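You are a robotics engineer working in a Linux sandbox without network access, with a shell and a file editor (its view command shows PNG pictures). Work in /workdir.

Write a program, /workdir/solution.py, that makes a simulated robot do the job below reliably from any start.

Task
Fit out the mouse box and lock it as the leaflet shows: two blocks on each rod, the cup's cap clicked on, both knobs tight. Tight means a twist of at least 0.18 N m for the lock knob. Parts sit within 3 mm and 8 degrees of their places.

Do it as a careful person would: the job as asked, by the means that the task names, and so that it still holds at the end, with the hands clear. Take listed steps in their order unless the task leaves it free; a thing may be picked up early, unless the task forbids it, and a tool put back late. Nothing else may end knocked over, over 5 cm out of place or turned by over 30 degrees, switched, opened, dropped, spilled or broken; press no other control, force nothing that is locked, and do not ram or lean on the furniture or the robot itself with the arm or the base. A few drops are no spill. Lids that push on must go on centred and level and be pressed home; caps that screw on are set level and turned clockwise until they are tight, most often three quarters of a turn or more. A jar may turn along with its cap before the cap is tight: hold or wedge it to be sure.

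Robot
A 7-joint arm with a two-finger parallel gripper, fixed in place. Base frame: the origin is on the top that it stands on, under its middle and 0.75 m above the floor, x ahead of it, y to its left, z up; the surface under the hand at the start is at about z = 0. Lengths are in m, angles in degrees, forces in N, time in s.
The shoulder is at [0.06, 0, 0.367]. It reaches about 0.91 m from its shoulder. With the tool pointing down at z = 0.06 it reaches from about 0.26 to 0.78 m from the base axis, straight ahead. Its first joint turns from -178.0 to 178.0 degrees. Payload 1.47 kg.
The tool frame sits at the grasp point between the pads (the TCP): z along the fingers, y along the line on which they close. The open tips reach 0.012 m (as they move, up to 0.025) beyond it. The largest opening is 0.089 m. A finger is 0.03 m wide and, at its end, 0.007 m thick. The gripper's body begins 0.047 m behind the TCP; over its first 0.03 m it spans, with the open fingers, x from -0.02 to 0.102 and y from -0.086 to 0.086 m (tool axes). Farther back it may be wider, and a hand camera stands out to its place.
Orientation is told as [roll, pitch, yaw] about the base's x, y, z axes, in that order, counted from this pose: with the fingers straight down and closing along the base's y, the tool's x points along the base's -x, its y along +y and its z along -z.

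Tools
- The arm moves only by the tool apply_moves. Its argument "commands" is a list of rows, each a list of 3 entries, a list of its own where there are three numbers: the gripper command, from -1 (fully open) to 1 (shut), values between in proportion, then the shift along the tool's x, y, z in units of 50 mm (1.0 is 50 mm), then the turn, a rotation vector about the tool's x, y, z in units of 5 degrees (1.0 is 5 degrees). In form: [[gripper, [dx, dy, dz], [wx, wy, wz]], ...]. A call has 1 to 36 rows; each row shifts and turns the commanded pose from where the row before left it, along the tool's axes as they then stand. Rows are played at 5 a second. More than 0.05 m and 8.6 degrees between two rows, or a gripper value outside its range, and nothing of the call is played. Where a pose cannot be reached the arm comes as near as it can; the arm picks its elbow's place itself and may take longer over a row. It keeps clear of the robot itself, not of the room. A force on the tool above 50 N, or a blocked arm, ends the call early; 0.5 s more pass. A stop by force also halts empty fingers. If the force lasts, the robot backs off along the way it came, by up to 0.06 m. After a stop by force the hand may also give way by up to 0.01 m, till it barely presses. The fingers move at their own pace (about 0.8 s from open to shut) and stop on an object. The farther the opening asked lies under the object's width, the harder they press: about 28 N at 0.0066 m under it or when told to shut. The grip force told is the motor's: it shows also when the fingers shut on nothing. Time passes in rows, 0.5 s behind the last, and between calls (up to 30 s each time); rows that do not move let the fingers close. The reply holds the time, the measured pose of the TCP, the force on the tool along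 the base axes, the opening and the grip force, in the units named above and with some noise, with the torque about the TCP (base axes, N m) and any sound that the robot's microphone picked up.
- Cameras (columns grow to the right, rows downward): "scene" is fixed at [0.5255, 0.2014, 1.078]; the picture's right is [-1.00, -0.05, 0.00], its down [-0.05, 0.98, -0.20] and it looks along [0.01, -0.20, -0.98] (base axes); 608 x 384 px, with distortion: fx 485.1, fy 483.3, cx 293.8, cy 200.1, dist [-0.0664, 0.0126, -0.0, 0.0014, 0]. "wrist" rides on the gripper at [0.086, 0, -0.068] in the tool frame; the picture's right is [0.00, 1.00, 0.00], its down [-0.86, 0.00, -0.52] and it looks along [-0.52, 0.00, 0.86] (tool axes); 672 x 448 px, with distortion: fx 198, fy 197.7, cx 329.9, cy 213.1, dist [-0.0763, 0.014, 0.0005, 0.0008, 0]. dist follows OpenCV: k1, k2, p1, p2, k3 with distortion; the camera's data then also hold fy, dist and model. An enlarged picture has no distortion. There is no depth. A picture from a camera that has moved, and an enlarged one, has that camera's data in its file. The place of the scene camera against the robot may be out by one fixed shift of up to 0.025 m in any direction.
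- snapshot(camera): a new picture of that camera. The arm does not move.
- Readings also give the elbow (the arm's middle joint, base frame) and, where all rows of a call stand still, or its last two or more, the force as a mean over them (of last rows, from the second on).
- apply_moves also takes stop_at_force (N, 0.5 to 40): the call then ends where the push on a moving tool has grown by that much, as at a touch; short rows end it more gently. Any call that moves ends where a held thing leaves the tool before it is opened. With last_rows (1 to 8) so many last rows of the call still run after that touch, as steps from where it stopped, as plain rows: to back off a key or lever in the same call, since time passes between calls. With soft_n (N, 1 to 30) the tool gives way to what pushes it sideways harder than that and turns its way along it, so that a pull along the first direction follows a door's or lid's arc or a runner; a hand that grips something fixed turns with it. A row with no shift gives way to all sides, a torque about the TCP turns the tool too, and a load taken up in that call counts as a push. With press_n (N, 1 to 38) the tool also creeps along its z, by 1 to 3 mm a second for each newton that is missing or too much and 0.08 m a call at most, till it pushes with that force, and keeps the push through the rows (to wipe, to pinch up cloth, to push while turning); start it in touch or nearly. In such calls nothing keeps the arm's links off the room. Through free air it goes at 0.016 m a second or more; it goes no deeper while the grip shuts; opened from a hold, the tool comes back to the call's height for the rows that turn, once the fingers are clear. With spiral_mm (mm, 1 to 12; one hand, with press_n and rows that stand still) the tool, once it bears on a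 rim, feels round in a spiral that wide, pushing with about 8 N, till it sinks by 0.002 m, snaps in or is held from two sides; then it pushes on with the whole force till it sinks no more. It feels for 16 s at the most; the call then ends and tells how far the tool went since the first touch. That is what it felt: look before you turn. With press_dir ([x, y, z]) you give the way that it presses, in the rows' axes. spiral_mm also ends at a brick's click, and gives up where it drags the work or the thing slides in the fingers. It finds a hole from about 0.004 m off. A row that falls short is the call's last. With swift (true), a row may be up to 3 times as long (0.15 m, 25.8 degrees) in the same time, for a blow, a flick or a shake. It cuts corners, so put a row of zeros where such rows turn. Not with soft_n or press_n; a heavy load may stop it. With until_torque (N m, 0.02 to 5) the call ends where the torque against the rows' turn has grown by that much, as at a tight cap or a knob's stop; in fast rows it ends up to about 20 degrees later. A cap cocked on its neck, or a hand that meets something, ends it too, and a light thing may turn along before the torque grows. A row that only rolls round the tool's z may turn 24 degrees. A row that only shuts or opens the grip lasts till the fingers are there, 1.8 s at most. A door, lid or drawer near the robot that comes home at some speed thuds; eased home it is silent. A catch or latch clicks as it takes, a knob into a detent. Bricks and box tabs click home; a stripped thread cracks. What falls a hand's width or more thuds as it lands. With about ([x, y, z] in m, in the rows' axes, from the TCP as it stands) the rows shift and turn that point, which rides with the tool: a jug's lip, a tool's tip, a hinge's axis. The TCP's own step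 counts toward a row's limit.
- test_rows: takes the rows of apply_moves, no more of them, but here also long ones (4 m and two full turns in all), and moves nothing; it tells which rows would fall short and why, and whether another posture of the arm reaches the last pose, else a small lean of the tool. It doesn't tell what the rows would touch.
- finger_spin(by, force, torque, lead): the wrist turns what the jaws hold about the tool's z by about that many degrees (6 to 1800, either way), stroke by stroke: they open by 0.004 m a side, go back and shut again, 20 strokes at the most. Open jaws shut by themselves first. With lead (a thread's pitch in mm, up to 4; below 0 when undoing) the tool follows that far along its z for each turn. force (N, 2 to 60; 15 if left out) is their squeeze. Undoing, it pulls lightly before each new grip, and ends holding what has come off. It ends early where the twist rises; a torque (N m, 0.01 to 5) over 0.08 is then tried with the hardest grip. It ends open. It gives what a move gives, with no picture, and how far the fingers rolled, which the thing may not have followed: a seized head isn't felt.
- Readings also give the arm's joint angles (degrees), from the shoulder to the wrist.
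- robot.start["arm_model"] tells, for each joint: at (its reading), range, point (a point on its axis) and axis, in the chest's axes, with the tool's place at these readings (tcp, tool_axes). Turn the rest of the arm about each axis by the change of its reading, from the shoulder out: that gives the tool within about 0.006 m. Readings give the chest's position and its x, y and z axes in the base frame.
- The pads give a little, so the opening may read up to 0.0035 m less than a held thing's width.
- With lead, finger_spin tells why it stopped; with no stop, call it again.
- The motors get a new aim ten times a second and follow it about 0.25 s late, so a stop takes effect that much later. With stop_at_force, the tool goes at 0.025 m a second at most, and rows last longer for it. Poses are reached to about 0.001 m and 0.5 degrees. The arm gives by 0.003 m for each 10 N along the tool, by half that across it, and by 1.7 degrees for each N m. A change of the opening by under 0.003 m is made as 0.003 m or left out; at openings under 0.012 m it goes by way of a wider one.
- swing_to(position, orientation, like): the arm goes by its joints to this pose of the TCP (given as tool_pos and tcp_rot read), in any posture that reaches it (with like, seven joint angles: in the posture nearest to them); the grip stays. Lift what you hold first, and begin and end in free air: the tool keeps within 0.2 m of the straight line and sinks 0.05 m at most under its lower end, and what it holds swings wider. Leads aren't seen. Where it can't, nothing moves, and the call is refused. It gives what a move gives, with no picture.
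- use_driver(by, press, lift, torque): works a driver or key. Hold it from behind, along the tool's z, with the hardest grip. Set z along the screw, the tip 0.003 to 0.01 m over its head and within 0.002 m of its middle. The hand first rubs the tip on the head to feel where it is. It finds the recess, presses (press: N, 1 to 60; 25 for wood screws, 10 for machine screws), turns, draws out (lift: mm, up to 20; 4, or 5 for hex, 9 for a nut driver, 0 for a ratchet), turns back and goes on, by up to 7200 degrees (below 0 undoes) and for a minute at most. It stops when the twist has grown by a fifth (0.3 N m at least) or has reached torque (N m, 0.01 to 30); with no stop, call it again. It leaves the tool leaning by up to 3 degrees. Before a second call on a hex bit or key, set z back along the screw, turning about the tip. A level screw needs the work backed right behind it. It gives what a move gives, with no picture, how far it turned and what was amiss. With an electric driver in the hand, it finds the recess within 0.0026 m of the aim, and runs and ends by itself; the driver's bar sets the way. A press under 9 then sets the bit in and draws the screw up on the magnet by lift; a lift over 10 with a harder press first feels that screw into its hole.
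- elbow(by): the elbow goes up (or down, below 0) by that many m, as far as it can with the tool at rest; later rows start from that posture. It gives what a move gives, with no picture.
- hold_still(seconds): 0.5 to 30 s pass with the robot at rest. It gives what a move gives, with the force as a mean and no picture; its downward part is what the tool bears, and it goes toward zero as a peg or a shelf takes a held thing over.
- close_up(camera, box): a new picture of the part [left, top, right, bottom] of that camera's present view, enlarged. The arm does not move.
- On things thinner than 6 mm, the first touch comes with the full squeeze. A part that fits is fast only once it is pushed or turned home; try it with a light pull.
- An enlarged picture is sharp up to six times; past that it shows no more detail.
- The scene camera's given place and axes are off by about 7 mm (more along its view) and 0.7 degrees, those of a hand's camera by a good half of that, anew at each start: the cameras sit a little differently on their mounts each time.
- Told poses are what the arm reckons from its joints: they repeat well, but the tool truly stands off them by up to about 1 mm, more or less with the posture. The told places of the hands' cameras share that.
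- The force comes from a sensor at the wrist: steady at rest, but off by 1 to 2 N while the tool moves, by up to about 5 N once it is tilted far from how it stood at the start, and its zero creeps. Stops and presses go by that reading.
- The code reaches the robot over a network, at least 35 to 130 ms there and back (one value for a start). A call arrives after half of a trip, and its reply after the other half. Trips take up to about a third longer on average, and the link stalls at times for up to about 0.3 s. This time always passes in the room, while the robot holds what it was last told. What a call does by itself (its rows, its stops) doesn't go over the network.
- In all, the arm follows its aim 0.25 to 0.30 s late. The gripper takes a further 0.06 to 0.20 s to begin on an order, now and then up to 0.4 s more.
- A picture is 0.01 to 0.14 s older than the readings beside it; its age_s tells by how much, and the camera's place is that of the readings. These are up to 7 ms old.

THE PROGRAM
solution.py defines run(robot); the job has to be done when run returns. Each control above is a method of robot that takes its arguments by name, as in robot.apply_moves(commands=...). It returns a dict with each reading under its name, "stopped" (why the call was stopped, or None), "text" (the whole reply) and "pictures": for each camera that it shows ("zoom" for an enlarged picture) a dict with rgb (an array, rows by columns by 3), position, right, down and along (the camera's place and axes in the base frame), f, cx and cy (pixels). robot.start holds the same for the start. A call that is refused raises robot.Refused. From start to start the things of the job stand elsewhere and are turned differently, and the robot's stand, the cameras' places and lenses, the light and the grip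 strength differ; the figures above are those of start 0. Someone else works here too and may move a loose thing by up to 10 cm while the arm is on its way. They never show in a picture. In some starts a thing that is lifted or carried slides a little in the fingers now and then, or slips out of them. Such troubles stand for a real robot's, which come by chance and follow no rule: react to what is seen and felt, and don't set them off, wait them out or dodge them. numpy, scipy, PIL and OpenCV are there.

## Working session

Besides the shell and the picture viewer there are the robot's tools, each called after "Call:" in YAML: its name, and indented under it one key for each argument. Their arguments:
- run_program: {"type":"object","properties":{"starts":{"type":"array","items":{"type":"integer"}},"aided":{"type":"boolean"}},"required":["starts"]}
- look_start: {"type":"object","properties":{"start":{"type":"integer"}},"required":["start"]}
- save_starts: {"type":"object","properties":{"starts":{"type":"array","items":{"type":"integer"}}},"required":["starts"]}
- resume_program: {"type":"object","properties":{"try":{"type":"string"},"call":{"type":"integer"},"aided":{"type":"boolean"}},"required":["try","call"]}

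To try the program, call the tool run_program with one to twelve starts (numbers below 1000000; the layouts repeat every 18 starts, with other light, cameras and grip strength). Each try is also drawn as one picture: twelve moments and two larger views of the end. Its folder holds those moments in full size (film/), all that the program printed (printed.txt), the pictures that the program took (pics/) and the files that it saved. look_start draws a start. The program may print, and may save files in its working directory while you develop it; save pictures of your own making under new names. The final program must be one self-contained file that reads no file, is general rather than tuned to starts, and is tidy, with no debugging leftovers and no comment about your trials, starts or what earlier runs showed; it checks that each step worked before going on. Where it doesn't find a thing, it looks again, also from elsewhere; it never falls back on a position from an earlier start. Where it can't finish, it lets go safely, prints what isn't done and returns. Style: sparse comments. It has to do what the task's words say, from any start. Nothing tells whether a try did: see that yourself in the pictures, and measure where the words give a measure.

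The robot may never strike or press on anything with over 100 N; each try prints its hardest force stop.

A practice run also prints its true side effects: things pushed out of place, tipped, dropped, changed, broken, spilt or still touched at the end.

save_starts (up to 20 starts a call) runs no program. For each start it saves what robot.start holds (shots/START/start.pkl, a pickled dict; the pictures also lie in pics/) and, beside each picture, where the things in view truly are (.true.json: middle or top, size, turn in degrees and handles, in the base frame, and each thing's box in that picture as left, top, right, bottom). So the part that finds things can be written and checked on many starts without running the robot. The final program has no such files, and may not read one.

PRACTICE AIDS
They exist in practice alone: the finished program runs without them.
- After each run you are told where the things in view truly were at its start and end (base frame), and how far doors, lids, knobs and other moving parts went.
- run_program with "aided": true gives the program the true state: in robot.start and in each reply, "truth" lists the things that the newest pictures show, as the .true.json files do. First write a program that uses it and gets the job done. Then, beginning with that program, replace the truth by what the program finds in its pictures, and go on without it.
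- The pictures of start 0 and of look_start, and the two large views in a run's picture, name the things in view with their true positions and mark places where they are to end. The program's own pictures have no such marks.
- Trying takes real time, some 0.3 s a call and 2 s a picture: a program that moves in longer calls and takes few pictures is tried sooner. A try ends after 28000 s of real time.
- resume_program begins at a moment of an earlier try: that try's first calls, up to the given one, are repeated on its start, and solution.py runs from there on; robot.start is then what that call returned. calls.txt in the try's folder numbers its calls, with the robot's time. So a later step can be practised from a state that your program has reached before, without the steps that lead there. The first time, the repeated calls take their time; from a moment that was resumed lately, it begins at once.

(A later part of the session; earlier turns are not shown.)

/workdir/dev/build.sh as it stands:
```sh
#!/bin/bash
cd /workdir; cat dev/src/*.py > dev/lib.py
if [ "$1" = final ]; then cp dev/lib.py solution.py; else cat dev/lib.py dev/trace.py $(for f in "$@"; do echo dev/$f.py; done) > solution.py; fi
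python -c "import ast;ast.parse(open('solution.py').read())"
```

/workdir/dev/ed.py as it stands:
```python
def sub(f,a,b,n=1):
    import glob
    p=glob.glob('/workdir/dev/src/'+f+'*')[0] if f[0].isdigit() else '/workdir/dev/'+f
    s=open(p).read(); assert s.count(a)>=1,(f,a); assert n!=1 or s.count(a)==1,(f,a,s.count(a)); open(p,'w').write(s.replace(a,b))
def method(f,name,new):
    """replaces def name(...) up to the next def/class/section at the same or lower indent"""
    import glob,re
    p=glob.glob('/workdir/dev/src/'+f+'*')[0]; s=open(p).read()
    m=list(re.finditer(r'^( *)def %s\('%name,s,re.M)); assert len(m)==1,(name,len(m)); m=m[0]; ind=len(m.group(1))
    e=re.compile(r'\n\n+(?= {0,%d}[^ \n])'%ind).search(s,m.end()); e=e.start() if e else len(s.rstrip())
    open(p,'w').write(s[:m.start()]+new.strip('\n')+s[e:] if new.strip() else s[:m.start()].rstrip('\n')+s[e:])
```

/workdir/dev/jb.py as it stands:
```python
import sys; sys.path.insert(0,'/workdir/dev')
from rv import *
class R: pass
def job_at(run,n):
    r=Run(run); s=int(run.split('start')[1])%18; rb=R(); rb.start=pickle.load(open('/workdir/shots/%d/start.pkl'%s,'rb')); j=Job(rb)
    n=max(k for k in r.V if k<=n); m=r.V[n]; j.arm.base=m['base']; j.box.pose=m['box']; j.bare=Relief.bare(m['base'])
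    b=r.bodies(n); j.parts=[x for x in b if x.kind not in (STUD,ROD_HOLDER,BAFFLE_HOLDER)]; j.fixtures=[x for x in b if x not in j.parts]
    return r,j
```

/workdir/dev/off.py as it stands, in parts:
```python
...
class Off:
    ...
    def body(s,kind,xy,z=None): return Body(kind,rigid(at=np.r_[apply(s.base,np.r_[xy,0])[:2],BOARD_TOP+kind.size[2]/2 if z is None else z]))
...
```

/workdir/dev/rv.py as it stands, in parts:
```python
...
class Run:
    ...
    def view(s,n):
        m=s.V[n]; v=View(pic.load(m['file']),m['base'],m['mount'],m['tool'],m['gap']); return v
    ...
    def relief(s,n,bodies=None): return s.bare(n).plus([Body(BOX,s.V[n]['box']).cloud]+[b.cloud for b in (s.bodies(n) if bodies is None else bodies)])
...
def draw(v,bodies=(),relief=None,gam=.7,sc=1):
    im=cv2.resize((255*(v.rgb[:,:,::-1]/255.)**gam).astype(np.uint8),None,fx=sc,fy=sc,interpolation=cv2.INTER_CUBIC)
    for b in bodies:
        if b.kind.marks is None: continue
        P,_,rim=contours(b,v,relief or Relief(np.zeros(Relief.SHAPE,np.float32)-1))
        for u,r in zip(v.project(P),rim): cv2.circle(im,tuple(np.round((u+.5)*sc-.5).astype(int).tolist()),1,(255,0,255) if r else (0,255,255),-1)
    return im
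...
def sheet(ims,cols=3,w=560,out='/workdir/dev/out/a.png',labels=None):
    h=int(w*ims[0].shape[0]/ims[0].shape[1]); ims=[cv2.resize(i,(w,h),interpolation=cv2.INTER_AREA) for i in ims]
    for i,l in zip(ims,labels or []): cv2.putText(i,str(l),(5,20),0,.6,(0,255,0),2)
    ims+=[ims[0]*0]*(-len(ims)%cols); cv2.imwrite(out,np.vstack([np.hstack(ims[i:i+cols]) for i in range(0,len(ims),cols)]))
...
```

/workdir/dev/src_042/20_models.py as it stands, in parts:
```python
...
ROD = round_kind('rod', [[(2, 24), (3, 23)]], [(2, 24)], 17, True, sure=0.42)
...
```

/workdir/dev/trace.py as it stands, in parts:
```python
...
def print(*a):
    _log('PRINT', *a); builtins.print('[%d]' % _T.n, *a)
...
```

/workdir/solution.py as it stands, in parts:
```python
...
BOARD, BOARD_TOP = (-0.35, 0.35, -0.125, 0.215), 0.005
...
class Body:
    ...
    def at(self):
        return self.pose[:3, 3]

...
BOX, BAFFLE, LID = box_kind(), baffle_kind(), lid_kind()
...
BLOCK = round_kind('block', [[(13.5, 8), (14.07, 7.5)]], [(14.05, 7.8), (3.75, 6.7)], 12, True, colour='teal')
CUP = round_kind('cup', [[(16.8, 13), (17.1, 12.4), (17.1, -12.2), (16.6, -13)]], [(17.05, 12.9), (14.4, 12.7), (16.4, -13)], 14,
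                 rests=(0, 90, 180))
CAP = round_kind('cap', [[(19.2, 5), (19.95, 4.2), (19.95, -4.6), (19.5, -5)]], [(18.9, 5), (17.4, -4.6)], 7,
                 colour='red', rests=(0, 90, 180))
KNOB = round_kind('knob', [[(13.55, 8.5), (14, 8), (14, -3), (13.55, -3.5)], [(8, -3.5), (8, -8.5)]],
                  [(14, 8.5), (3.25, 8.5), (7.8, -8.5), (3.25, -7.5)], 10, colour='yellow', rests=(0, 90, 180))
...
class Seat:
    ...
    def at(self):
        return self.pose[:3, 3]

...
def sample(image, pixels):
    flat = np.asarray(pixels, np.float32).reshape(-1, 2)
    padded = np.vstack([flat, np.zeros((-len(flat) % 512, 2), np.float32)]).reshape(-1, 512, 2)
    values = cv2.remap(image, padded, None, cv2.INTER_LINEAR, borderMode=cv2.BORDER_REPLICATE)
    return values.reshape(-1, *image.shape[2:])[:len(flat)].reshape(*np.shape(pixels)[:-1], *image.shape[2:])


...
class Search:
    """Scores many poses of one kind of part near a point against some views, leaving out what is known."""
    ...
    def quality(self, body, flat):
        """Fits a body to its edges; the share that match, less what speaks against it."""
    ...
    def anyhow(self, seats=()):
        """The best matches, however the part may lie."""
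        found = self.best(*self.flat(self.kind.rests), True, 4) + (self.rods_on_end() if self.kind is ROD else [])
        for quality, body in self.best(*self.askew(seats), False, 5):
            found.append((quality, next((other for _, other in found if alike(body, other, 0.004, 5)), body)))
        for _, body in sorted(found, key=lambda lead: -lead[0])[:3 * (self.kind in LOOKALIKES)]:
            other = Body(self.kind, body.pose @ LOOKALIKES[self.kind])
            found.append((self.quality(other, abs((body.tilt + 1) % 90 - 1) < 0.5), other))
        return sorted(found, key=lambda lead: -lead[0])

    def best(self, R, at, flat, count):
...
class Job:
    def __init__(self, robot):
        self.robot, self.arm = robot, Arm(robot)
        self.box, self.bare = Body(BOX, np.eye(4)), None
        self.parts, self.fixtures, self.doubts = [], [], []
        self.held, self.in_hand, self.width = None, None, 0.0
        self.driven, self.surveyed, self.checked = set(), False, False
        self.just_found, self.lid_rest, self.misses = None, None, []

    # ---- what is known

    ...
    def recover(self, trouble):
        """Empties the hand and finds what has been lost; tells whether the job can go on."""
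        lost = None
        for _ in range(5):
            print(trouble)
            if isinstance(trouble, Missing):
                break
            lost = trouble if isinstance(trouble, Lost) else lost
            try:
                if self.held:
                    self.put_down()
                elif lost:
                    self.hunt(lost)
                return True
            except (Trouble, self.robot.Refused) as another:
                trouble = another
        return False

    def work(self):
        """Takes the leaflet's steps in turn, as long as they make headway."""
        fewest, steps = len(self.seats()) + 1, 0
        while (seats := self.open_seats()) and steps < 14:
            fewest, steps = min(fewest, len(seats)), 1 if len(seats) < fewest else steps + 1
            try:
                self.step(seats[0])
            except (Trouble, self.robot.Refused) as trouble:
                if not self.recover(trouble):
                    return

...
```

```bash
cd /workdir && sed -n 213,275p dev/src/20_models.py; cat > dev/x2.py <<'E'
from jb import *
run,n=sys.argv[1],int(sys.argv[2])
r,j=job_at(run,n)
V=r.V[max(k for k in r.V if k<=n)]
rod=[p for p in j.parts if p.kind is ROD and p.tilt>45]
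print([ (p.kind.name,(p.at*1e3).round()) for p in j.parts+j.fixtures])
for p in rod: print(p.at*1e3,p.axis)
rel=j.relief()
im=np.clip(rel.heights*255/0.15,0,255).astype(np.uint8)
cv2.imwrite('/workdir/dev/out/a.png',cv2.resize(cv2.applyColorMap(im[300:850,250:600].T[::-1],cv2.COLORMAP_JET),None,fx=2,fy=2))
E
cd dev; export OMP_NUM_THREADS=1; python x2.py 044_start109 186; python - <<'E'
import sys; sys.path.insert(0,'/workdir/dev')
from rv import *
a=Run('044_start109'); b=Run('044_start114'); c=Run('044_start115')
print([n for n in b.V if 145<n<210])
ims=[draw(a.view(n)) for n in (165,168,171,186)]+[draw(b.view(n)) for n in [n for n in b.V if 150<n<210][:4]]+[draw(c.view(n)) for n in (290,302,305,308)]
sheet(ims,4,480)
E
```

```text
def on_board(points, margin=0.0):
    return (abs(points[..., 0]) < BOARD[1] + margin) & (points[..., 1] > BOARD[2] - margin) & (points[..., 1] < BOARD[3] + margin)


class Relief:
    """A height map of the bench and what stands on it."""
    LOW, SHAPE = np.array([-0.7, -0.45]), (1250, 900)

    def __init__(self, heights):
        self.heights = heights
        self.widened = {0: heights}

    @classmethod
    def level(cls, height):
        return cls(np.full(cls.SHAPE, height, np.float32))

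    @classmethod
    def bare(cls, base):
        """Table and board, the robot's stand, and a bank for all that stands behind the board."""
        x, y = (np.float32(cells * MM + low) for cells, low in zip(np.ogrid[:cls.SHAPE[0], :cls.SHAPE[1]], cls.LOW))
        sx, sy = (a * x + b * y + c for a, b, _, c in inverse(base)[:2])
        heights = BOARD_TOP * ((x > BOARD[0]) & (x < BOARD[1]) & (y > BOARD[2]) & (y < BOARD[3]))
        heights = np.maximum(heights, np.clip((BOARD[2] - 0.011 - y) * 2, 0, 0.28))
        heights = np.maximum(heights, 0.1 * ((abs(sx) < 0.14) & (sy > -0.13) & (sy < 0.215)))
        return cls(heights.astype(np.float32))

    def cells(self, points):
        i = ((points[..., 0] - self.LOW[0]) / MM + 0.5).astype(int).clip(0, self.SHAPE[0] - 1)
        j = ((points[..., 1] - self.LOW[1]) / MM + 0.5).astype(int).clip(0, self.SHAPE[1] - 1)
        return i * self.SHAPE[1] + j

    def plus(self, clouds):
        heights = self.heights.copy()
        for points in clouds:
            np.maximum.at(heights.ravel(), self.cells(points), points[:, 2].astype(np.float32))
        return Relief(heights)

    def under(self, points, margin=0):
        """The greatest height within so many mm of each point."""
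        if margin not in self.widened:
            self.widened[margin] = cv2.dilate(self.heights, np.ones((2 * margin + 1,) * 2, np.uint8))
        return self.widened[margin].ravel()[self.cells(points)]

    def shortfall(self, points, margin=0):
        """How far a set of points has to rise to be clear."""
        return (self.under(points, margin) - points[..., 2]).max(-1)

    def hides(self, points, eye):
        rays = points[:, None] + unit(eye - points)[:, None] * np.arange(0.004, 0.12, 0.0015)[:, None]
        return self.shortfall(rays) > 1.2 * MM


# ---------------------------------------------------------------- the hand

FULL_GAP = 0.0889
FINGER = np.array([  # half width, inner and outer face from the pad, start and end behind the tip
    [16, 0, 7, 0, 38], [9, 0, 12.5, 8, 40], [15, 3, 17, 38, 65], [12, 17, 24, 44, 65], [12, 24, 31, 51, 70],
    [7, 31, 51, 56, 85]]) * MM
PALM = np.array([[(-28, -51, -90), (28, 51, -47)], [(-54, -48, -135), (38, 48, -78)], [(-48, -48, -300), (48, 48, -135)]]) * MM
CAMERA_HOUSING = np.array([(61, -18, -108), (112, 18, -58)]) * MM


def tip_reach(gap):
[('lid', array([255.,  35.,   7.])), ('baffle', array([-64.,  12.,  56.])), ('baffle', array([65., 12., 56.])), ('block', array([-202.,   74.,   13.])), ('block', array([-175.,  125.,   13.])), ('block', array([-248.,  -10.,   13.])), ('block', array([-190.,    1.,   13.])), ('cap', array([-260.,  140.,   10.])), ('knob', array([-345.,   41.,   14.])), ('knob', array([-310.,  -10.,   13.])), ('cup', array([-168.,  196.,   18.])), ('rod', array([ 65., -30.,  55.])), ('stud', array([120.,   0.,  89.])), ('stud', array([-120.,   -1.,   89.])), ('baffle holder', array([-62., 150.,  11.])), ('baffle holder', array([ 62., 150.,  11.])), ('rod holder', array([-185.,  -75.,   12.])),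 ('rod holder', array([-241.,  -75.,   12.]))]
[149, 152, 155, 158, 161, 164, 176, 179, 182, 185, 188, 191, 194, 204, 207]
```

View /workdir/dev/out/a.png

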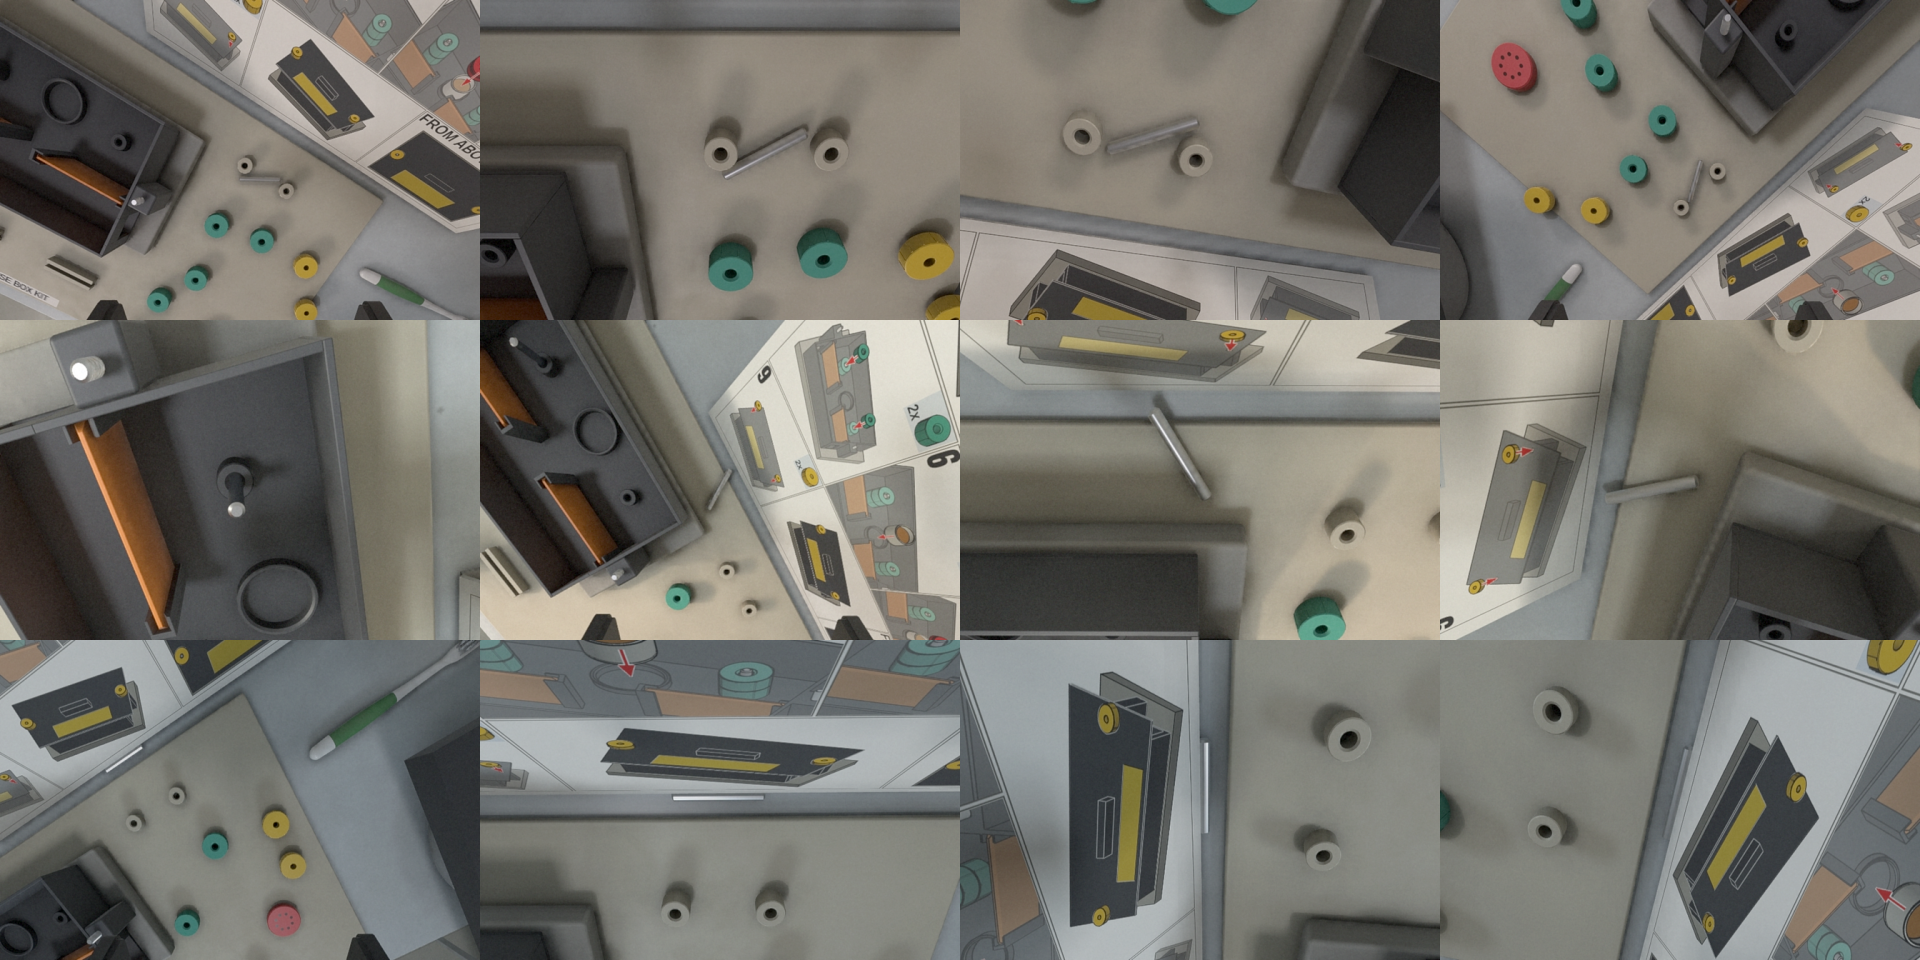

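```bash
cd /workdir && python - <<'E'
import sys; sys.path.insert(0,'dev')
from ed import *
sub('30', "np.zeros((-len(flat) % 512, 2), np.float32)", "np.zeros((512 - len(flat) % 512, 2), np.float32)")
sub('35', """            found.append((self.quality(other, abs((body.tilt + 1) % 90 - 1) < 0.5), other))
        return sorted(found, key=lambda lead: -lead[0])""", """            found.append((self.quality(other, abs((body.tilt + 1) % 90 - 1) < 0.5), other))
        before_leaflet = [lead for lead in found if lead[1].at[1] > BOARD[2] - 0.025]
        return sorted(before_leaflet, key=lambda lead: -lead[0])""")
E
dev/build.sh final; export OMP_NUM_THREADS=1; cd dev; python - <<'E'
from jb import *
r,j=job_at('044_start115',317)
views=[r.view(n) for n in (290,311,314,317)]
for kind in (ROD,BLOCK,CUP,LID,BAFFLE,KNOB,CAP):
  for c in ([-.213,-.164,.064],[-.213,-.25,.0],[.9,.9,0]):
    t=time.time(); f=Search(kind,views,j.relief(),j.parts+j.fixtures,np.array(c),0.025).anyhow()
    print(kind.name,c,[(round(q,2),(b.at*1e3).round()) for q,b in f[:2]],round(time.time()-t,1))
E
cd ..; awk 'length>130' solution.py; grep -n -E "open\(|pickle|truth" solution.py; wc -l solution.py
```

```text
rod [-0.213, -0.164, 0.064] [] 2.4
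rod [-0.213, -0.25, 0.0] [] 2.3
rod [0.9, 0.9, 0] [] 7.4
block [-0.213, -0.164, 0.064] [] 1.1
block [-0.213, -0.25, 0.0] [] 1.3
block [0.9, 0.9, 0] [] 0.2
cup [-0.213, -0.164, 0.064] [] 3.5
cup [-0.213, -0.25, 0.0] [] 3.1
cup [0.9, 0.9, 0] [] 43.9
lid [-0.213, -0.164, 0.064] [(np.float64(-1.05), array([-245., -109.,   77.])), (np.float64(-1.36), array([-230., -115.,   61.]))] 2.9
lid [-0.213, -0.25, 0.0] [] 0.3
lid [0.9, 0.9, 0] [] 0.7
baffle [-0.213, -0.164, 0.064] [] 0.2
baffle [-0.213, -0.25, 0.0] [] 0.2
baffle [0.9, 0.9, 0] [] 0.2
knob [-0.213, -0.164, 0.064] [] 2.1
knob [-0.213, -0.25, 0.0] [] 0.2
knob [0.9, 0.9, 0] [] 0.7
cap [-0.213, -0.164, 0.064] [] 1.4
cap [-0.213, -0.25, 0.0] [] 0.3
cap [0.9, 0.9, 0] [] 0.2
2138 solution.py
```

```bash
cd /workdir && python - <<'E'
import sys; sys.path.insert(0,'dev')
from ed import *
sub('60', """        self.just_found, self.lid_rest, self.misses = None, None, []
""", """        self.just_found, self.lid_rest, self.misses = None, None, []
        self.faults = Trouble, robot.Refused, np.linalg.LinAlgError, cv2.error
""")
sub('60', "            except (Trouble, self.robot.Refused) as another:", "            except self.faults as another:")
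sub('60', "            except (Trouble, self.robot.Refused) as trouble:", "            except self.faults as trouble:")
E
dev/build.sh final; rm -rf dev/src_045; cp -r dev/src dev/src_045; cp solution.py dev/solution_045.py; awk 'length>130' solution.py; grep -n "faults" solution.py; python -c "import solution"
```

```text
1439:        self.faults = Trouble, robot.Refused, np.linalg.LinAlgError, cv2.error
2110:            except self.faults as another:
2121:            except self.faults as trouble:
```

Call:
run_program:
  starts: [116,117,118,119,120,121,122,123,124,125,126,127]

```text
start 116: the program ran to its end; ended at 860 s after 396 calls; force stops 0; side effects: none; picture: runs/045_start116/film.png
truly, at the start (base frame, m): baffle middle [0.433, 0.454, 0.03], turned -135.0 degrees; bait rod middle [0.417, 0.12, 0.029], turned -135.0 degrees; bait block middle [0.208, 0.286, 0.013], turned 117.0 degrees; bait block middle [0.349, 0.186, 0.013], turned -22.0 degrees; baffle middle [0.345, 0.366, 0.03], turned -135.0 degrees; bait rod middle [0.378, 0.081, 0.029], turned -135.0 degrees; bait block middle [0.327, 0.122, 0.013], turned -135.0 degrees; bait block middle [0.269, 0.204, 0.013], turned -17.0 degrees; lure cup middle [0.26, 0.311, 0.018], turned -29.0 degrees; box lid middle [0.651, 0.509, 0.017], turned -45.0 degrees; lock knob middle [0.308, 0.069, 0.014], turned -102.0 degrees; lock knob middle [0.26, 0.109, 0.014], turned 122.0 degrees; vented cap middle [0.212, 0.219, 0.01], turned -135.0 degrees; leaflet middle [0.491, -0.032, 0.133], turned -135.0 degrees; mouse box middle [0.495, 0.304, 0.051], turned -135.0 degrees; mouse box kit board middle [0.463, 0.336, 0.01], turned -135.0 degrees
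truly, at the end (base frame, m): box lid middle [0.496, 0.305, 0.093], turned -135.0 degrees; lock knob middle [0.58, 0.389, 0.093], turned -145.0 degrees; lock knob middle [0.41, 0.219, 0.093], turned 102.0 degrees; mouse box middle [0.495, 0.304, 0.051], turned -135.0 degrees; mouse box kit board middle [0.463, 0.336, 0.01], turned -135.0 degrees; leaflet middle [0.491, -0.032, 0.133], turned -135.0 degrees; blue cold water paddle middle [0.776, 0.14, 0.2], turned to -0.0 degrees (shut 0.0, open 20.0); old toothbrush middle [0.191, -0.064, 0.008], turned -131.0 degrees; red hot water paddle middle [0.852, 0.21, 0.2], turned to -0.0 degrees (shut 0.0, open 20.0)
truly, parts that move: blue cold water paddle turns from 0 (shut) to 20 (open) degrees: -0 at the start, -0 to -0 on the way, -0 at the end; red hot water paddle turns from 0 (shut) to 20 (open) degrees: -0 at the start, -0 to -0 on the way, -0 at the end; spray bottle trigger turns from 0 (shut) to 20 (open) degrees: -0 at the start, -0 to -0 on the way, -0 at the end
The box is fitted out and locked.

start 117: the program ran to its end; ended at 855 s after 400 calls; force stops 0; side effects: none; picture: runs/045_start117/film.png
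truly, at the start (base frame, m): baffle middle [0.433, 0.454, 0.03], turned -135.0 degrees; bait rod middle [0.417, 0.12, 0.029], turned -135.0 degrees; bait block middle [0.387, 0.159, 0.013], turned -127.0 degrees; bait block middle [0.223, 0.31, 0.013], turned 39.0 degrees; baffle middle [0.345, 0.366, 0.03], turned -135.0 degrees; bait rod middle [0.378, 0.081, 0.029], turned -135.0 degrees; bait block middle [0.322, 0.132, 0.013], turned -168.0 degrees; bait block middle [0.284, 0.166, 0.013], turned -135.0 degrees; lure cup middle [0.284, 0.245, 0.018], turned 138.0 degrees; box lid middle [0.662, 0.546, 0.017], turned -50.0 degrees; lock knob middle [0.281, 0.042, 0.014], turned -37.0 degrees; lock knob middle [0.239, 0.122, 0.014], turned -135.0 degrees; vented cap middle [0.212, 0.219, 0.01], turned -135.0 degrees; leaflet middle [0.491, -0.032, 0.133], turned -135.0 degrees; mouse box middle [0.495, 0.304, 0.051], turned -135.0 degrees; old toothbrush middle [0.191, -0.064, 0.008], turned -131.0 degrees
truly, at the end (base frame, m): box lid middle [0.495, 0.305, 0.093], turned -135.0 degrees; lock knob middle [0.58, 0.389, 0.093], turned -96.0 degrees; lock knob middle [0.41, 0.22, 0.093], turned -161.0 degrees; mouse box middle [0.495, 0.304, 0.051], turned -135.0 degrees; mouse box kit board middle [0.463, 0.336, 0.01], turned -135.0 degrees; leaflet middle [0.491, -0.032, 0.133], turned -135.0 degrees; blue cold water paddle middle [0.776, 0.14, 0.2], turned to -0.0 degrees (shut 0.0, open 20.0); old toothbrush middle [0.191, -0.064, 0.008], turned -131.0 degrees; red hot water paddle middle [0.851, 0.21, 0.2], turned to -0.0 degrees (shut 0.0, open 20.0)
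truly, parts that move: blue cold water paddle turns from 0 (shut) to 20 (open) degrees: -0 at the start, -0 to -0 on the way, -0 at the end; red hot water paddle turns from 0 (shut) to 20 (open) degrees: -0 at the start, -0 to -0 on the way, -0 at the end
The box is fitted out and locked.

start 118: the program ran to its end; ended at 868 s after 416 calls; force stops 0; side effects: none; picture: runs/045_start118/film.png
truly, at the start (base frame, m): baffle middle [0.433, 0.454, 0.03], turned -135.0 degrees; bait rod middle [0.417, 0.12, 0.029], turned -135.0 degrees; bait block middle [0.368, 0.435, 0.013], turned -148.0 degrees; bait block middle [0.267, 0.363, 0.013], turned 92.0 degrees; baffle middle [0.345, 0.366, 0.03], turned -135.0 degrees; bait rod middle [0.378, 0.081, 0.029], turned -135.0 degrees; bait block middle [0.293, 0.158, 0.013], turned -171.0 degrees; bait block middle [0.245, 0.307, 0.013], turned -82.0 degrees; lure cup middle [0.285, 0.248, 0.018], turned 144.0 degrees; box lid middle [0.67, 0.538, 0.017], turned -40.0 degrees; lock knob middle [0.273, 0.067, 0.014], turned -58.0 degrees; lock knob middle [0.239, 0.122, 0.014], turned -135.0 degrees; vented cap middle [0.237, 0.2, 0.01], turned 5.0 degrees
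truly, at the end (base frame, m): box lid middle [0.494, 0.304, 0.093], turned -135.0 degrees; lock knob middle [0.58, 0.389, 0.093], turned -133.0 degrees; lock knob middle [0.41, 0.219, 0.093], turned -163.0 degrees; mouse box middle [0.495, 0.304, 0.051], turned -135.0 degrees; mouse box kit board middle [0.463, 0.336, 0.01], turned -135.0 degrees; leaflet middle [0.491, -0.032, 0.133], turned -135.0 degrees; blue cold water paddle middle [0.776, 0.14, 0.2], turned to -0.0 degrees (shut 0.0, open 20.0); old toothbrush middle [0.191, -0.064, 0.008], turned -131.0 degrees; red hot water paddle middle [0.851, 0.21, 0.2], turned to -0.0 degrees (shut 0.0, open 20.0)
truly, parts that move: blue cold water paddle turns from 0 (shut) to 20 (open) degrees: -0 at the start, -0 to -0 on the way, -0 at the end; red hot water paddle turns from 0 (shut) to 20 (open) degrees: -0 at the start, -0 to -0 on the way, -0 at the end
the block was not between the fingers
The box is fitted out and locked.

start 119: the program ran to its end; ended at 900 s after 413 calls; force stops 0; side effects: none; picture: runs/045_start119/film.png
truly, at the start (base frame, m): baffle middle [0.433, 0.454, 0.03], turned -135.0 degrees; bait rod middle [0.417, 0.12, 0.029], turned -135.0 degrees; bait block middle [0.311, 0.296, 0.013], turned 129.0 degrees; bait block middle [0.257, 0.263, 0.013], turned 134.0 degrees; baffle middle [0.345, 0.366, 0.03], turned -135.0 degrees; bait rod middle [0.378, 0.081, 0.029], turned -135.0 degrees; bait block middle [0.289, 0.226, 0.013], turned 77.0 degrees; bait block middle [0.316, 0.145, 0.013], turned -50.0 degrees; lure cup middle [0.353, 0.436, 0.018], turned 119.0 degrees; box lid middle [0.65, 0.509, 0.017], turned -45.0 degrees; lock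 knob middle [0.316, 0.076, 0.014], turned -47.0 degrees; lock knob middle [0.21, 0.083, 0.012], turned 159.0 degrees; vented cap middle [0.223, 0.201, 0.01], turned -56.0 degrees; leaflet middle [0.491, -0.032, 0.133], turned -135.0 degrees; mouse box middle [0.495, 0.304, 0.051], turned -135.0 degrees; blue cold water paddle middle [0.776, 0.14, 0.2], turned to -0.0 degrees (shut 0.0, open 20.0)
truly, at the end (base frame, m): box lid middle [0.495, 0.305, 0.093], turned -135.0 degrees; lock knob middle [0.58, 0.389, 0.093], turned -89.0 degrees; lock knob middle [0.41, 0.219, 0.093], turned -147.0 degrees; mouse box middle [0.495, 0.304, 0.051], turned -135.0 degrees; mouse box kit board middle [0.463, 0.336, 0.01], turned -135.0 degrees; leaflet middle [0.491, -0.032, 0.133], turned -135.0 degrees; blue cold water paddle middle [0.776, 0.14, 0.2], turned to -0.0 degrees (shut 0.0, open 20.0); old toothbrush middle [0.191, -0.064, 0.008], turned -131.0 degrees
truly, parts that move: blue cold water paddle turns from 0 (shut) to 20 (open) degrees: -0 at the start, -0 to -0 on the way, -0 at the end; spray bottle trigger turns from 0 (shut) to 20 (open) degrees: -0 at the start, -0 to -0 on the way, -0 at the end; red hot water paddle turns from 0 (shut) to 20 (open) degrees: -0 at the start, -0 to -0 on the way, -0 at the end
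no knob is in sight
The box is fitted out and locked.

start 120: the program ran to its end; ended at 881 s after 394 calls; force stops 0; side effects: none; picture: runs/045_start120/film.png
truly, at the start (base frame, m): baffle middle [0.397, 0.419, 0.03], turned -135.0 degrees; bait rod middle [0.382, 0.085, 0.029], turned -135.0 degrees; bait block middle [0.332, 0.397, 0.013], turned -24.0 degrees; bait block middle [0.301, 0.255, 0.013], turned -43.0 degrees; baffle middle [0.31, 0.331, 0.03], turned -135.0 degrees; bait rod middle [0.343, 0.046, 0.029], turned -135.0 degrees; bait block middle [0.236, 0.177, 0.013], turned 39.0 degrees; bait block middle [0.348, 0.132, 0.013], turned 33.0 degrees; lure cup middle [0.204, 0.277, 0.018], turned -90.0 degrees; box lid middle [0.615, 0.474, 0.017], turned -45.0 degrees; lock knob middle [0.299, 0.057, 0.014], turned -125.0 degrees; lock knob middle [0.269, 0.098, 0.014], turned 74.0 degrees; vented cap middle [0.234, 0.03, 0.01], turned 68.0 degrees
truly, at the end (base frame, m): box lid middle [0.461, 0.269, 0.093], turned -135.0 degrees; lock knob middle [0.545, 0.354, 0.093], turned -121.0 degrees; lock knob middle [0.375, 0.184, 0.093], turned 49.0 degrees; mouse box middle [0.46, 0.269, 0.051], turned -135.0 degrees; mouse box kit board middle [0.428, 0.301, 0.01], turned -135.0 degrees; leaflet middle [0.456, -0.067, 0.133], turned -135.0 degrees; old toothbrush middle [0.156, -0.099, 0.008], turned -131.0 degrees
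The box is fitted out and locked.

start 121: the program ran to its end; ended at 843 s after 397 calls; force stops 0; side effects: none; picture: runs/045_start121/film.png
truly, at the start (base frame, m): baffle middle [0.397, 0.419, 0.03], turned -135.0 degrees; bait rod middle [0.382, 0.085, 0.029], turned -135.0 degrees; bait block middle [0.31, 0.117, 0.013], turned -152.0 degrees; bait block middle [0.175, 0.26, 0.013], turned 1.0 degrees; baffle middle [0.31, 0.331, 0.03], turned -135.0 degrees; bait rod middle [0.343, 0.046, 0.029], turned -135.0 degrees; bait block middle [0.296, 0.17, 0.013], turned -136.0 degrees; bait block middle [0.28, 0.361, 0.013], turned -167.0 degrees; lure cup middle [0.255, 0.204, 0.018], turned -9.0 degrees; box lid middle [0.615, 0.474, 0.017], turned -45.0 degrees; lock knob middle [0.26, 0.103, 0.014], turned -43.0 degrees; lock knob middle [0.189, 0.069, 0.014], turned -72.0 degrees; vented cap middle [0.203, 0.161, 0.01], turned -155.0 degrees; mouse box kit board middle [0.428, 0.301, 0.01], turned -135.0 degrees; mouse box middle [0.46, 0.269, 0.051], turned -135.0 degrees
truly, at the end (base frame, m): box lid middle [0.46, 0.269, 0.093], turned -135.0 degrees; lock knob middle [0.544, 0.354, 0.093], turned -65.0 degrees; lock knob middle [0.375, 0.184, 0.093], turned -98.0 degrees; mouse box middle [0.46, 0.269, 0.051], turned -135.0 degrees; mouse box kit board middle [0.428, 0.301, 0.01], turned -135.0 degrees; leaflet middle [0.456, -0.067, 0.133], turned -135.0 degrees; blue cold water paddle middle [0.741, 0.105, 0.2], turned to -0.0 degrees (shut 0.0, open 20.0); old toothbrush middle [0.156, -0.099, 0.008], turned -131.0 degrees; red hot water paddle middle [0.816, 0.175, 0.2], turned to -0.0 degrees (shut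 0.0, open 20.0)
truly, parts that move: blue cold water paddle turns from 0 (shut) to 20 (open) degrees: -0 at the start, -0 to -0 on the way, -0 at the end; red hot water paddle turns from 0 (shut) to 20 (open) degrees: -0 at the start, -0 to -0 on the way, -0 at the end
The box is fitted out and locked.

start 122: the program ran to its end; ended at 1030 s after 497 calls; force stops 0; side effects: none; picture: runs/045_start122/film.png
truly, at the start (base frame, m): baffle middle [0.627, 0.015, 0.03], turned 180.0 degrees; bait rod middle [0.38, -0.21, 0.029], turned 180.0 degrees; bait block middle [0.386, -0.107, 0.013], turned -116.0 degrees; bait block middle [0.43, -0.016, 0.013], turned -129.0 degrees; baffle middle [0.503, 0.015, 0.03], turned 180.0 degrees; bait rod middle [0.325, -0.21, 0.029], turned 180.0 degrees; bait block middle [0.318, -0.145, 0.013], turned 180.0 degrees; bait block middle [0.57, 0.069, 0.013], turned 8.0 degrees; lure cup middle [0.465, 0.054, 0.018], turned 116.0 degrees; box lid middle [0.82, -0.1, 0.017], turned -90.0 degrees; lock knob middle [0.27, -0.172, 0.014], turned 100.0 degrees; lock knob middle [0.205, -0.123, 0.012], turned -9.0 degrees; vented cap middle [0.298, -0.029, 0.01], turned 110.0 degrees; mouse box middle [0.565, -0.135, 0.051], turned 180.0 degrees; mouse box kit board middle [0.565, -0.09, 0.01], turned 180.0 degrees; leaflet middle [0.325, -0.37, 0.133], turned 180.0 degrees
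truly, at the end (base frame, m): box lid middle [0.565, -0.136, 0.093], turned 180.0 degrees; lock knob middle [0.686, -0.135, 0.093], turned 67.0 degrees; lock knob middle [0.446, -0.135, 0.093], turned 75.0 degrees; mouse box middle [0.566, -0.135, 0.051], turned 180.0 degrees; mouse box kit board middle [0.565, -0.09, 0.01], turned 180.0 degrees; leaflet middle [0.325, -0.37, 0.133], turned 180.0 degrees; blue cold water paddle middle [0.648, -0.45, 0.2], turned to -0.0 degrees (shut 0.0, open 20.0); old toothbrush middle [0.09, -0.18, 0.008], turned -176.0 degrees; red hot water paddle middle [0.75, -0.454, 0.2], turned to -0.0 degrees (shut 0.0, open 20.0)
truly, parts that move: blue cold water paddle turns from 0 (shut) to 20 (open) degrees: -0 at the start, -0 to -0 on the way, -0 at the end; red hot water paddle turns from 0 (shut) to 20 (open) degrees: -0 at the start, -0 to -0 on the way, -0 at the end; spray bottle trigger turns from 0 (shut) to 20 (open) degrees: -0 at the start, -0 to -0 on the way, -0 at the end
the baffle slipped out
the rod slipped out
the cap is not where it was put
no knob is in sight
The box is fitted out and locked.

start 123: the simulator could not run this start; take another

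start 124: the program ran to its end; ended at 951 s after 433 calls; force stops 0; side effects: none; picture: runs/045_start124/film.png
truly, at the start (base frame, m): baffle middle [0.433, 0.454, 0.03], turned -135.0 degrees; bait rod middle [0.417, 0.12, 0.029], turned -135.0 degrees; bait block middle [0.355, 0.194, 0.013], turned -83.0 degrees; bait block middle [0.3, 0.305, 0.013], turned -154.0 degrees; baffle middle [0.345, 0.366, 0.03], turned -135.0 degrees; bait rod middle [0.378, 0.081, 0.029], turned -135.0 degrees; bait block middle [0.345, 0.434, 0.013], turned -41.0 degrees; bait block middle [0.279, 0.195, 0.013], turned 43.0 degrees; lure cup middle [0.411, 0.496, 0.018], turned 51.0 degrees; box lid middle [0.65, 0.509, 0.017], turned -45.0 degrees; lock knob middle [0.301, 0.07, 0.014], turned 40.0 degrees; lock knob middle [0.205, 0.089, 0.012], turned 71.0 degrees; vented cap middle [0.24, 0.148, 0.01], turned 42.0 degrees
truly, at the end (base frame, m): box lid middle [0.494, 0.304, 0.093], turned -135.0 degrees; lock knob middle [0.58, 0.389, 0.093], turned -12.0 degrees; lock knob middle [0.41, 0.219, 0.093], turned 126.0 degrees; mouse box middle [0.495, 0.304, 0.051], turned -135.0 degrees; mouse box kit board middle [0.463, 0.336, 0.01], turned -135.0 degrees; leaflet middle [0.491, -0.032, 0.133], turned -135.0 degrees; blue cold water paddle middle [0.776, 0.14, 0.2], turned to -0.0 degrees (shut 0.0, open 20.0); old toothbrush middle [0.191, -0.064, 0.008], turned -131.0 degrees; red hot water paddle middle [0.851, 0.21, 0.2], turned to -0.0 degrees (shut 0.0, open 20.0)
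truly, parts that move: blue cold water paddle turns from 0 (shut) to 20 (open) degrees: -0 at the start, -0 to -0 on the way, -0 at the end; red hot water paddle turns from 0 (shut) to 20 (open) degrees: -0 at the start, -0 to -0 on the way, -0 at the end; spray bottle trigger turns from 0 (shut) to 20 (open) degrees: -0 at the start, -0 to -0 on the way, -0 at the end
the block was not between the fingers
no knob is in sight
The box is fitted out and locked.

start 125: the program ran to its end; ended at 865 s after 416 calls; force stops 0; side effects: none; picture: runs/045_start125/film.png
truly, at the start (base frame, m): baffle middle [0.627, 0.015, 0.03], turned 180.0 degrees; bait rod middle [0.38, -0.21, 0.029], turned -180.0 degrees; bait block middle [0.379, -0.041, 0.013], turned -91.0 degrees; bait block middle [0.323, -0.117, 0.013], turned -73.0 degrees; baffle middle [0.503, 0.015, 0.03], turned 180.0 degrees; bait rod middle [0.325, -0.21, 0.029], turned -180.0 degrees; bait block middle [0.332, 0.058, 0.013], turned -158.0 degrees; bait block middle [0.533, 0.062, 0.013], turned -97.0 degrees; lure cup middle [0.38, 0.005, 0.018], turned 180.0 degrees; box lid middle [0.82, -0.1, 0.017], turned -90.0 degrees; lock knob middle [0.228, -0.154, 0.014], turned -78.0 degrees; lock knob middle [0.204, -0.082, 0.012], turned 87.0 degrees; vented cap middle [0.271, -0.041, 0.01], turned -92.0 degrees
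truly, at the end (base frame, m): box lid middle [0.565, -0.134, 0.093], turned 180.0 degrees; lock knob middle [0.685, -0.135, 0.093], turned -114.0 degrees; lock knob middle [0.445, -0.134, 0.093], turned 134.0 degrees; mouse box middle [0.565, -0.135, 0.051], turned 180.0 degrees; mouse box kit board middle [0.565, -0.09, 0.01], turned 180.0 degrees; leaflet middle [0.325, -0.37, 0.133], turned -180.0 degrees; blue cold water paddle middle [0.648, -0.45, 0.2], turned to -0.0 degrees (shut 0.0, open 20.0); old toothbrush middle [0.09, -0.18, 0.008], turned -176.0 degrees; red hot water paddle middle [0.751, -0.454, 0.2], turned to -0.0 degrees (shut 0.0, open 20.0)
truly, parts that move: blue cold water paddle turns from 0 (shut) to 20 (open) degrees: -0 at the start, -0 to -0 on the way, -0 at the end; red hot water paddle turns from 0 (shut) to 20 (open) degrees: -0 at the start, -0 to -0 on the way, -0 at the end; spray bottle trigger turns from 0 (shut) to 20 (open) degrees: -0 at the start, -0 to -0 on the way, -0 at the end
no knob is in sight
The box is fitted out and locked.

start 126: the program ran to its end; ended at 959 s after 470 calls; force stops 0; side effects: none; picture: runs/045_start126/film.png
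truly, at the start (base frame, m): baffle middle [0.627, 0.015, 0.03], turned 180.0 degrees; bait rod middle [0.38, -0.21, 0.029], turned 180.0 degrees; bait block middle [0.383, -0.065, 0.013], turned -35.0 degrees; bait block middle [0.706, -0.02, 0.013], turned -45.0 degrees; baffle middle [0.503, 0.015, 0.03], turned 180.0 degrees; bait rod middle [0.325, -0.21, 0.029], turned 180.0 degrees; bait block middle [0.418, 0.026, 0.013], turned 166.0 degrees; bait block middle [0.311, -0.127, 0.013], turned 98.0 degrees; lure cup middle [0.574, 0.067, 0.018], turned 99.0 degrees; box lid middle [0.844, -0.048, 0.017], turned 80.0 degrees; lock knob middle [0.216, -0.174, 0.014], turned -108.0 degrees; lock knob middle [0.216, -0.103, 0.014], turned 19.0 degrees; vented cap middle [0.279, -0.052, 0.01], turned -100.0 degrees
truly, at the end (base frame, m): box lid middle [0.566, -0.135, 0.093], turned 180.0 degrees; lock knob middle [0.685, -0.135, 0.093], turned -58.0 degrees; lock knob middle [0.445, -0.135, 0.093], turned 7.0 degrees; mouse box middle [0.565, -0.135, 0.051], turned 180.0 degrees; mouse box kit board middle [0.565, -0.09, 0.01], turned 180.0 degrees; leaflet middle [0.325, -0.37, 0.133], turned 180.0 degrees; blue cold water paddle middle [0.648, -0.45, 0.2], turned to -0.0 degrees (shut 0.0, open 20.0); old toothbrush middle [0.09, -0.18, 0.008], turned -176.0 degrees; red hot water paddle middle [0.75, -0.454, 0.2], turned to -0.0 degrees (shut 0.0, open 20.0)
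truly, parts that move: blue cold water paddle turns from 0 (shut) to 20 (open) degrees: -0 at the start, -0 to -0 on the way, -0 at the end; red hot water paddle turns from 0 (shut) to 20 (open) degrees: -0 at the start, -0 to -0 on the way, -0 at the end
the rod slipped out
the rod was set down to be gripped anew
The box is fitted out and locked.

start 127: the program ran to its end; ended at 865 s after 393 calls; force stops 0; side effects: none; picture: runs/045_start127/film.png
truly, at the start (base frame, m): baffle middle [0.433, 0.454, 0.03], turned -135.0 degrees; bait block middle [0.359, 0.17, 0.013], turned -153.0 degrees; bait block middle [0.283, 0.269, 0.013], turned 38.0 degrees; baffle middle [0.345, 0.366, 0.03], turned -135.0 degrees; bait rod middle [0.378, 0.081, 0.029], turned -135.0 degrees; bait block middle [0.327, 0.122, 0.013], turned -135.0 degrees; bait block middle [0.3, 0.214, 0.013], turned 172.0 degrees; lure cup middle [0.238, 0.324, 0.018], turned -14.0 degrees; box lid middle [0.65, 0.509, 0.017], turned -45.0 degrees; lock knob middle [0.283, 0.078, 0.014], turned -135.0 degrees; lock knob middle [0.222, 0.089, 0.014], turned -77.0 degrees; vented cap middle [0.212, 0.219, 0.01], turned -135.0 degrees
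truly, at the end (base frame, m): box lid middle [0.495, 0.306, 0.093], turned -135.0 degrees; lock knob middle [0.58, 0.389, 0.093], turned 157.0 degrees; lock knob middle [0.41, 0.22, 0.093], turned -98.0 degrees; mouse box middle [0.495, 0.305, 0.051], turned -135.0 degrees; mouse box kit board middle [0.463, 0.336, 0.01], turned -135.0 degrees; leaflet middle [0.491, -0.032, 0.133], turned -135.0 degrees; blue cold water paddle middle [0.776, 0.14, 0.2], turned to -0.0 degrees (shut 0.0, open 20.0); old toothbrush middle [0.191, -0.064, 0.008], turned -131.0 degrees; red hot water paddle middle [0.851, 0.21, 0.2], turned to -0.0 degrees (shut 0.0, open 20.0)
truly, parts that move: blue cold water paddle turns from 0 (shut) to 20 (open) degrees: -0 at the start, -0 to -0 on the way, -0 at the end; red hot water paddle turns from 0 (shut) to 20 (open) degrees: -0 at the start, -0 to -0 on the way, -0 at the end; spray bottle trigger turns from 0 (shut) to 20 (open) degrees: -0 at the start, -0 to -0 on the way, -0 at the end
The box is fitted out and locked.
```

```bash
cd /workdir; cat dev/inside.py; python dev/inside.py 045; for d in runs/045_start*; do echo $d $(grep -c -i -E "click|snap" $d/calls.txt); done; tail -30 runs/045_start122/calls.txt | cut -c1-200
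```

```text
import sys,glob,json,cv2,numpy as np
sys.path.insert(0,'/workdir/dev')
from rv import sheet
ims=[];lb=[]
for d in sorted(glob.glob('/workdir/runs/%s_start*'%sys.argv[1]),key=lambda d:int(d.split('start')[-1])):
    fs=sorted(glob.glob(d+'/pics/*_zoom.png'),key=lambda f:int(f.split('/')[-1].split('_')[0]))
    last=None
    for f in fs:
        im=cv2.imread(f); hsv=cv2.cvtColor(im,cv2.COLOR_BGR2HSV); h,s,v=[hsv[...,i].astype(int) for i in range(3)]
        teal=((abs(h-85)<12)&(s>70)&(v>40)).mean(); red=(((h<6)|(h>168))&(s>100)&(v>60)).mean(); org=((abs(h-13)<6)&(s>110)&(v>50)).mean()
        j=json.load(open(f[:-4]+'.json'))
        if teal>0.012 and red>0.008 and org>0.003 and j['position'][2]>0.23 and j['along'][2]<-0.93: last=f
    im=cv2.imread(last); ims.append((255*(im/255.)**.7).astype(np.uint8)); lb.append(d.split('start')[-1]+'/'+last.split('/')[-1][:3])
sheet(ims,4,480,labels=lb); print(lb)
['116/331', '117/335', '118/351', '119/336', '120/327', '121/330', '122/424', '124/360', '125/336', '126/406', '127/328']
runs/045_start116 0
runs/045_start117 0
runs/045_start118 0
runs/045_start119 0
runs/045_start120 0
runs/045_start121 0
runs/045_start122 0
runs/045_start124 0
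runs/045_start125 0
runs/045_start126 0
runs/045_start127 0
468 826.2 s apply_moves
469 827.0 s apply_moves
470 829.3 s apply_moves
471 830.5 s apply_moves
472 839.8 s apply_moves
473 840.8 s apply_moves
474 842.2 s apply_moves
475 843.6 s apply_moves
476 843.7 s close_up
477 846.8 s apply_moves
478 847.6 s apply_moves
479 848.4 s apply_moves
480 849.1 s apply_moves
481 850.9 s apply_moves
482 914.8 s finger_spin
483 976.2 s finger_spin
484 1000.3 s finger_spin
485 1012.1 s finger_spin
486 1012.9 s apply_moves
487 1013.9 s apply_moves
488 1016.3 s apply_moves
489 1017.5 s apply_moves
490 1019.3 s apply_moves
491 1020.0 s apply_moves
492 1020.9 s apply_moves
493 1024.7 s apply_moves
494 1025.5 s apply_moves
495 1026.7 s apply_moves
496 1027.9 s apply_moves
497 1029.5 s apply_moves
```

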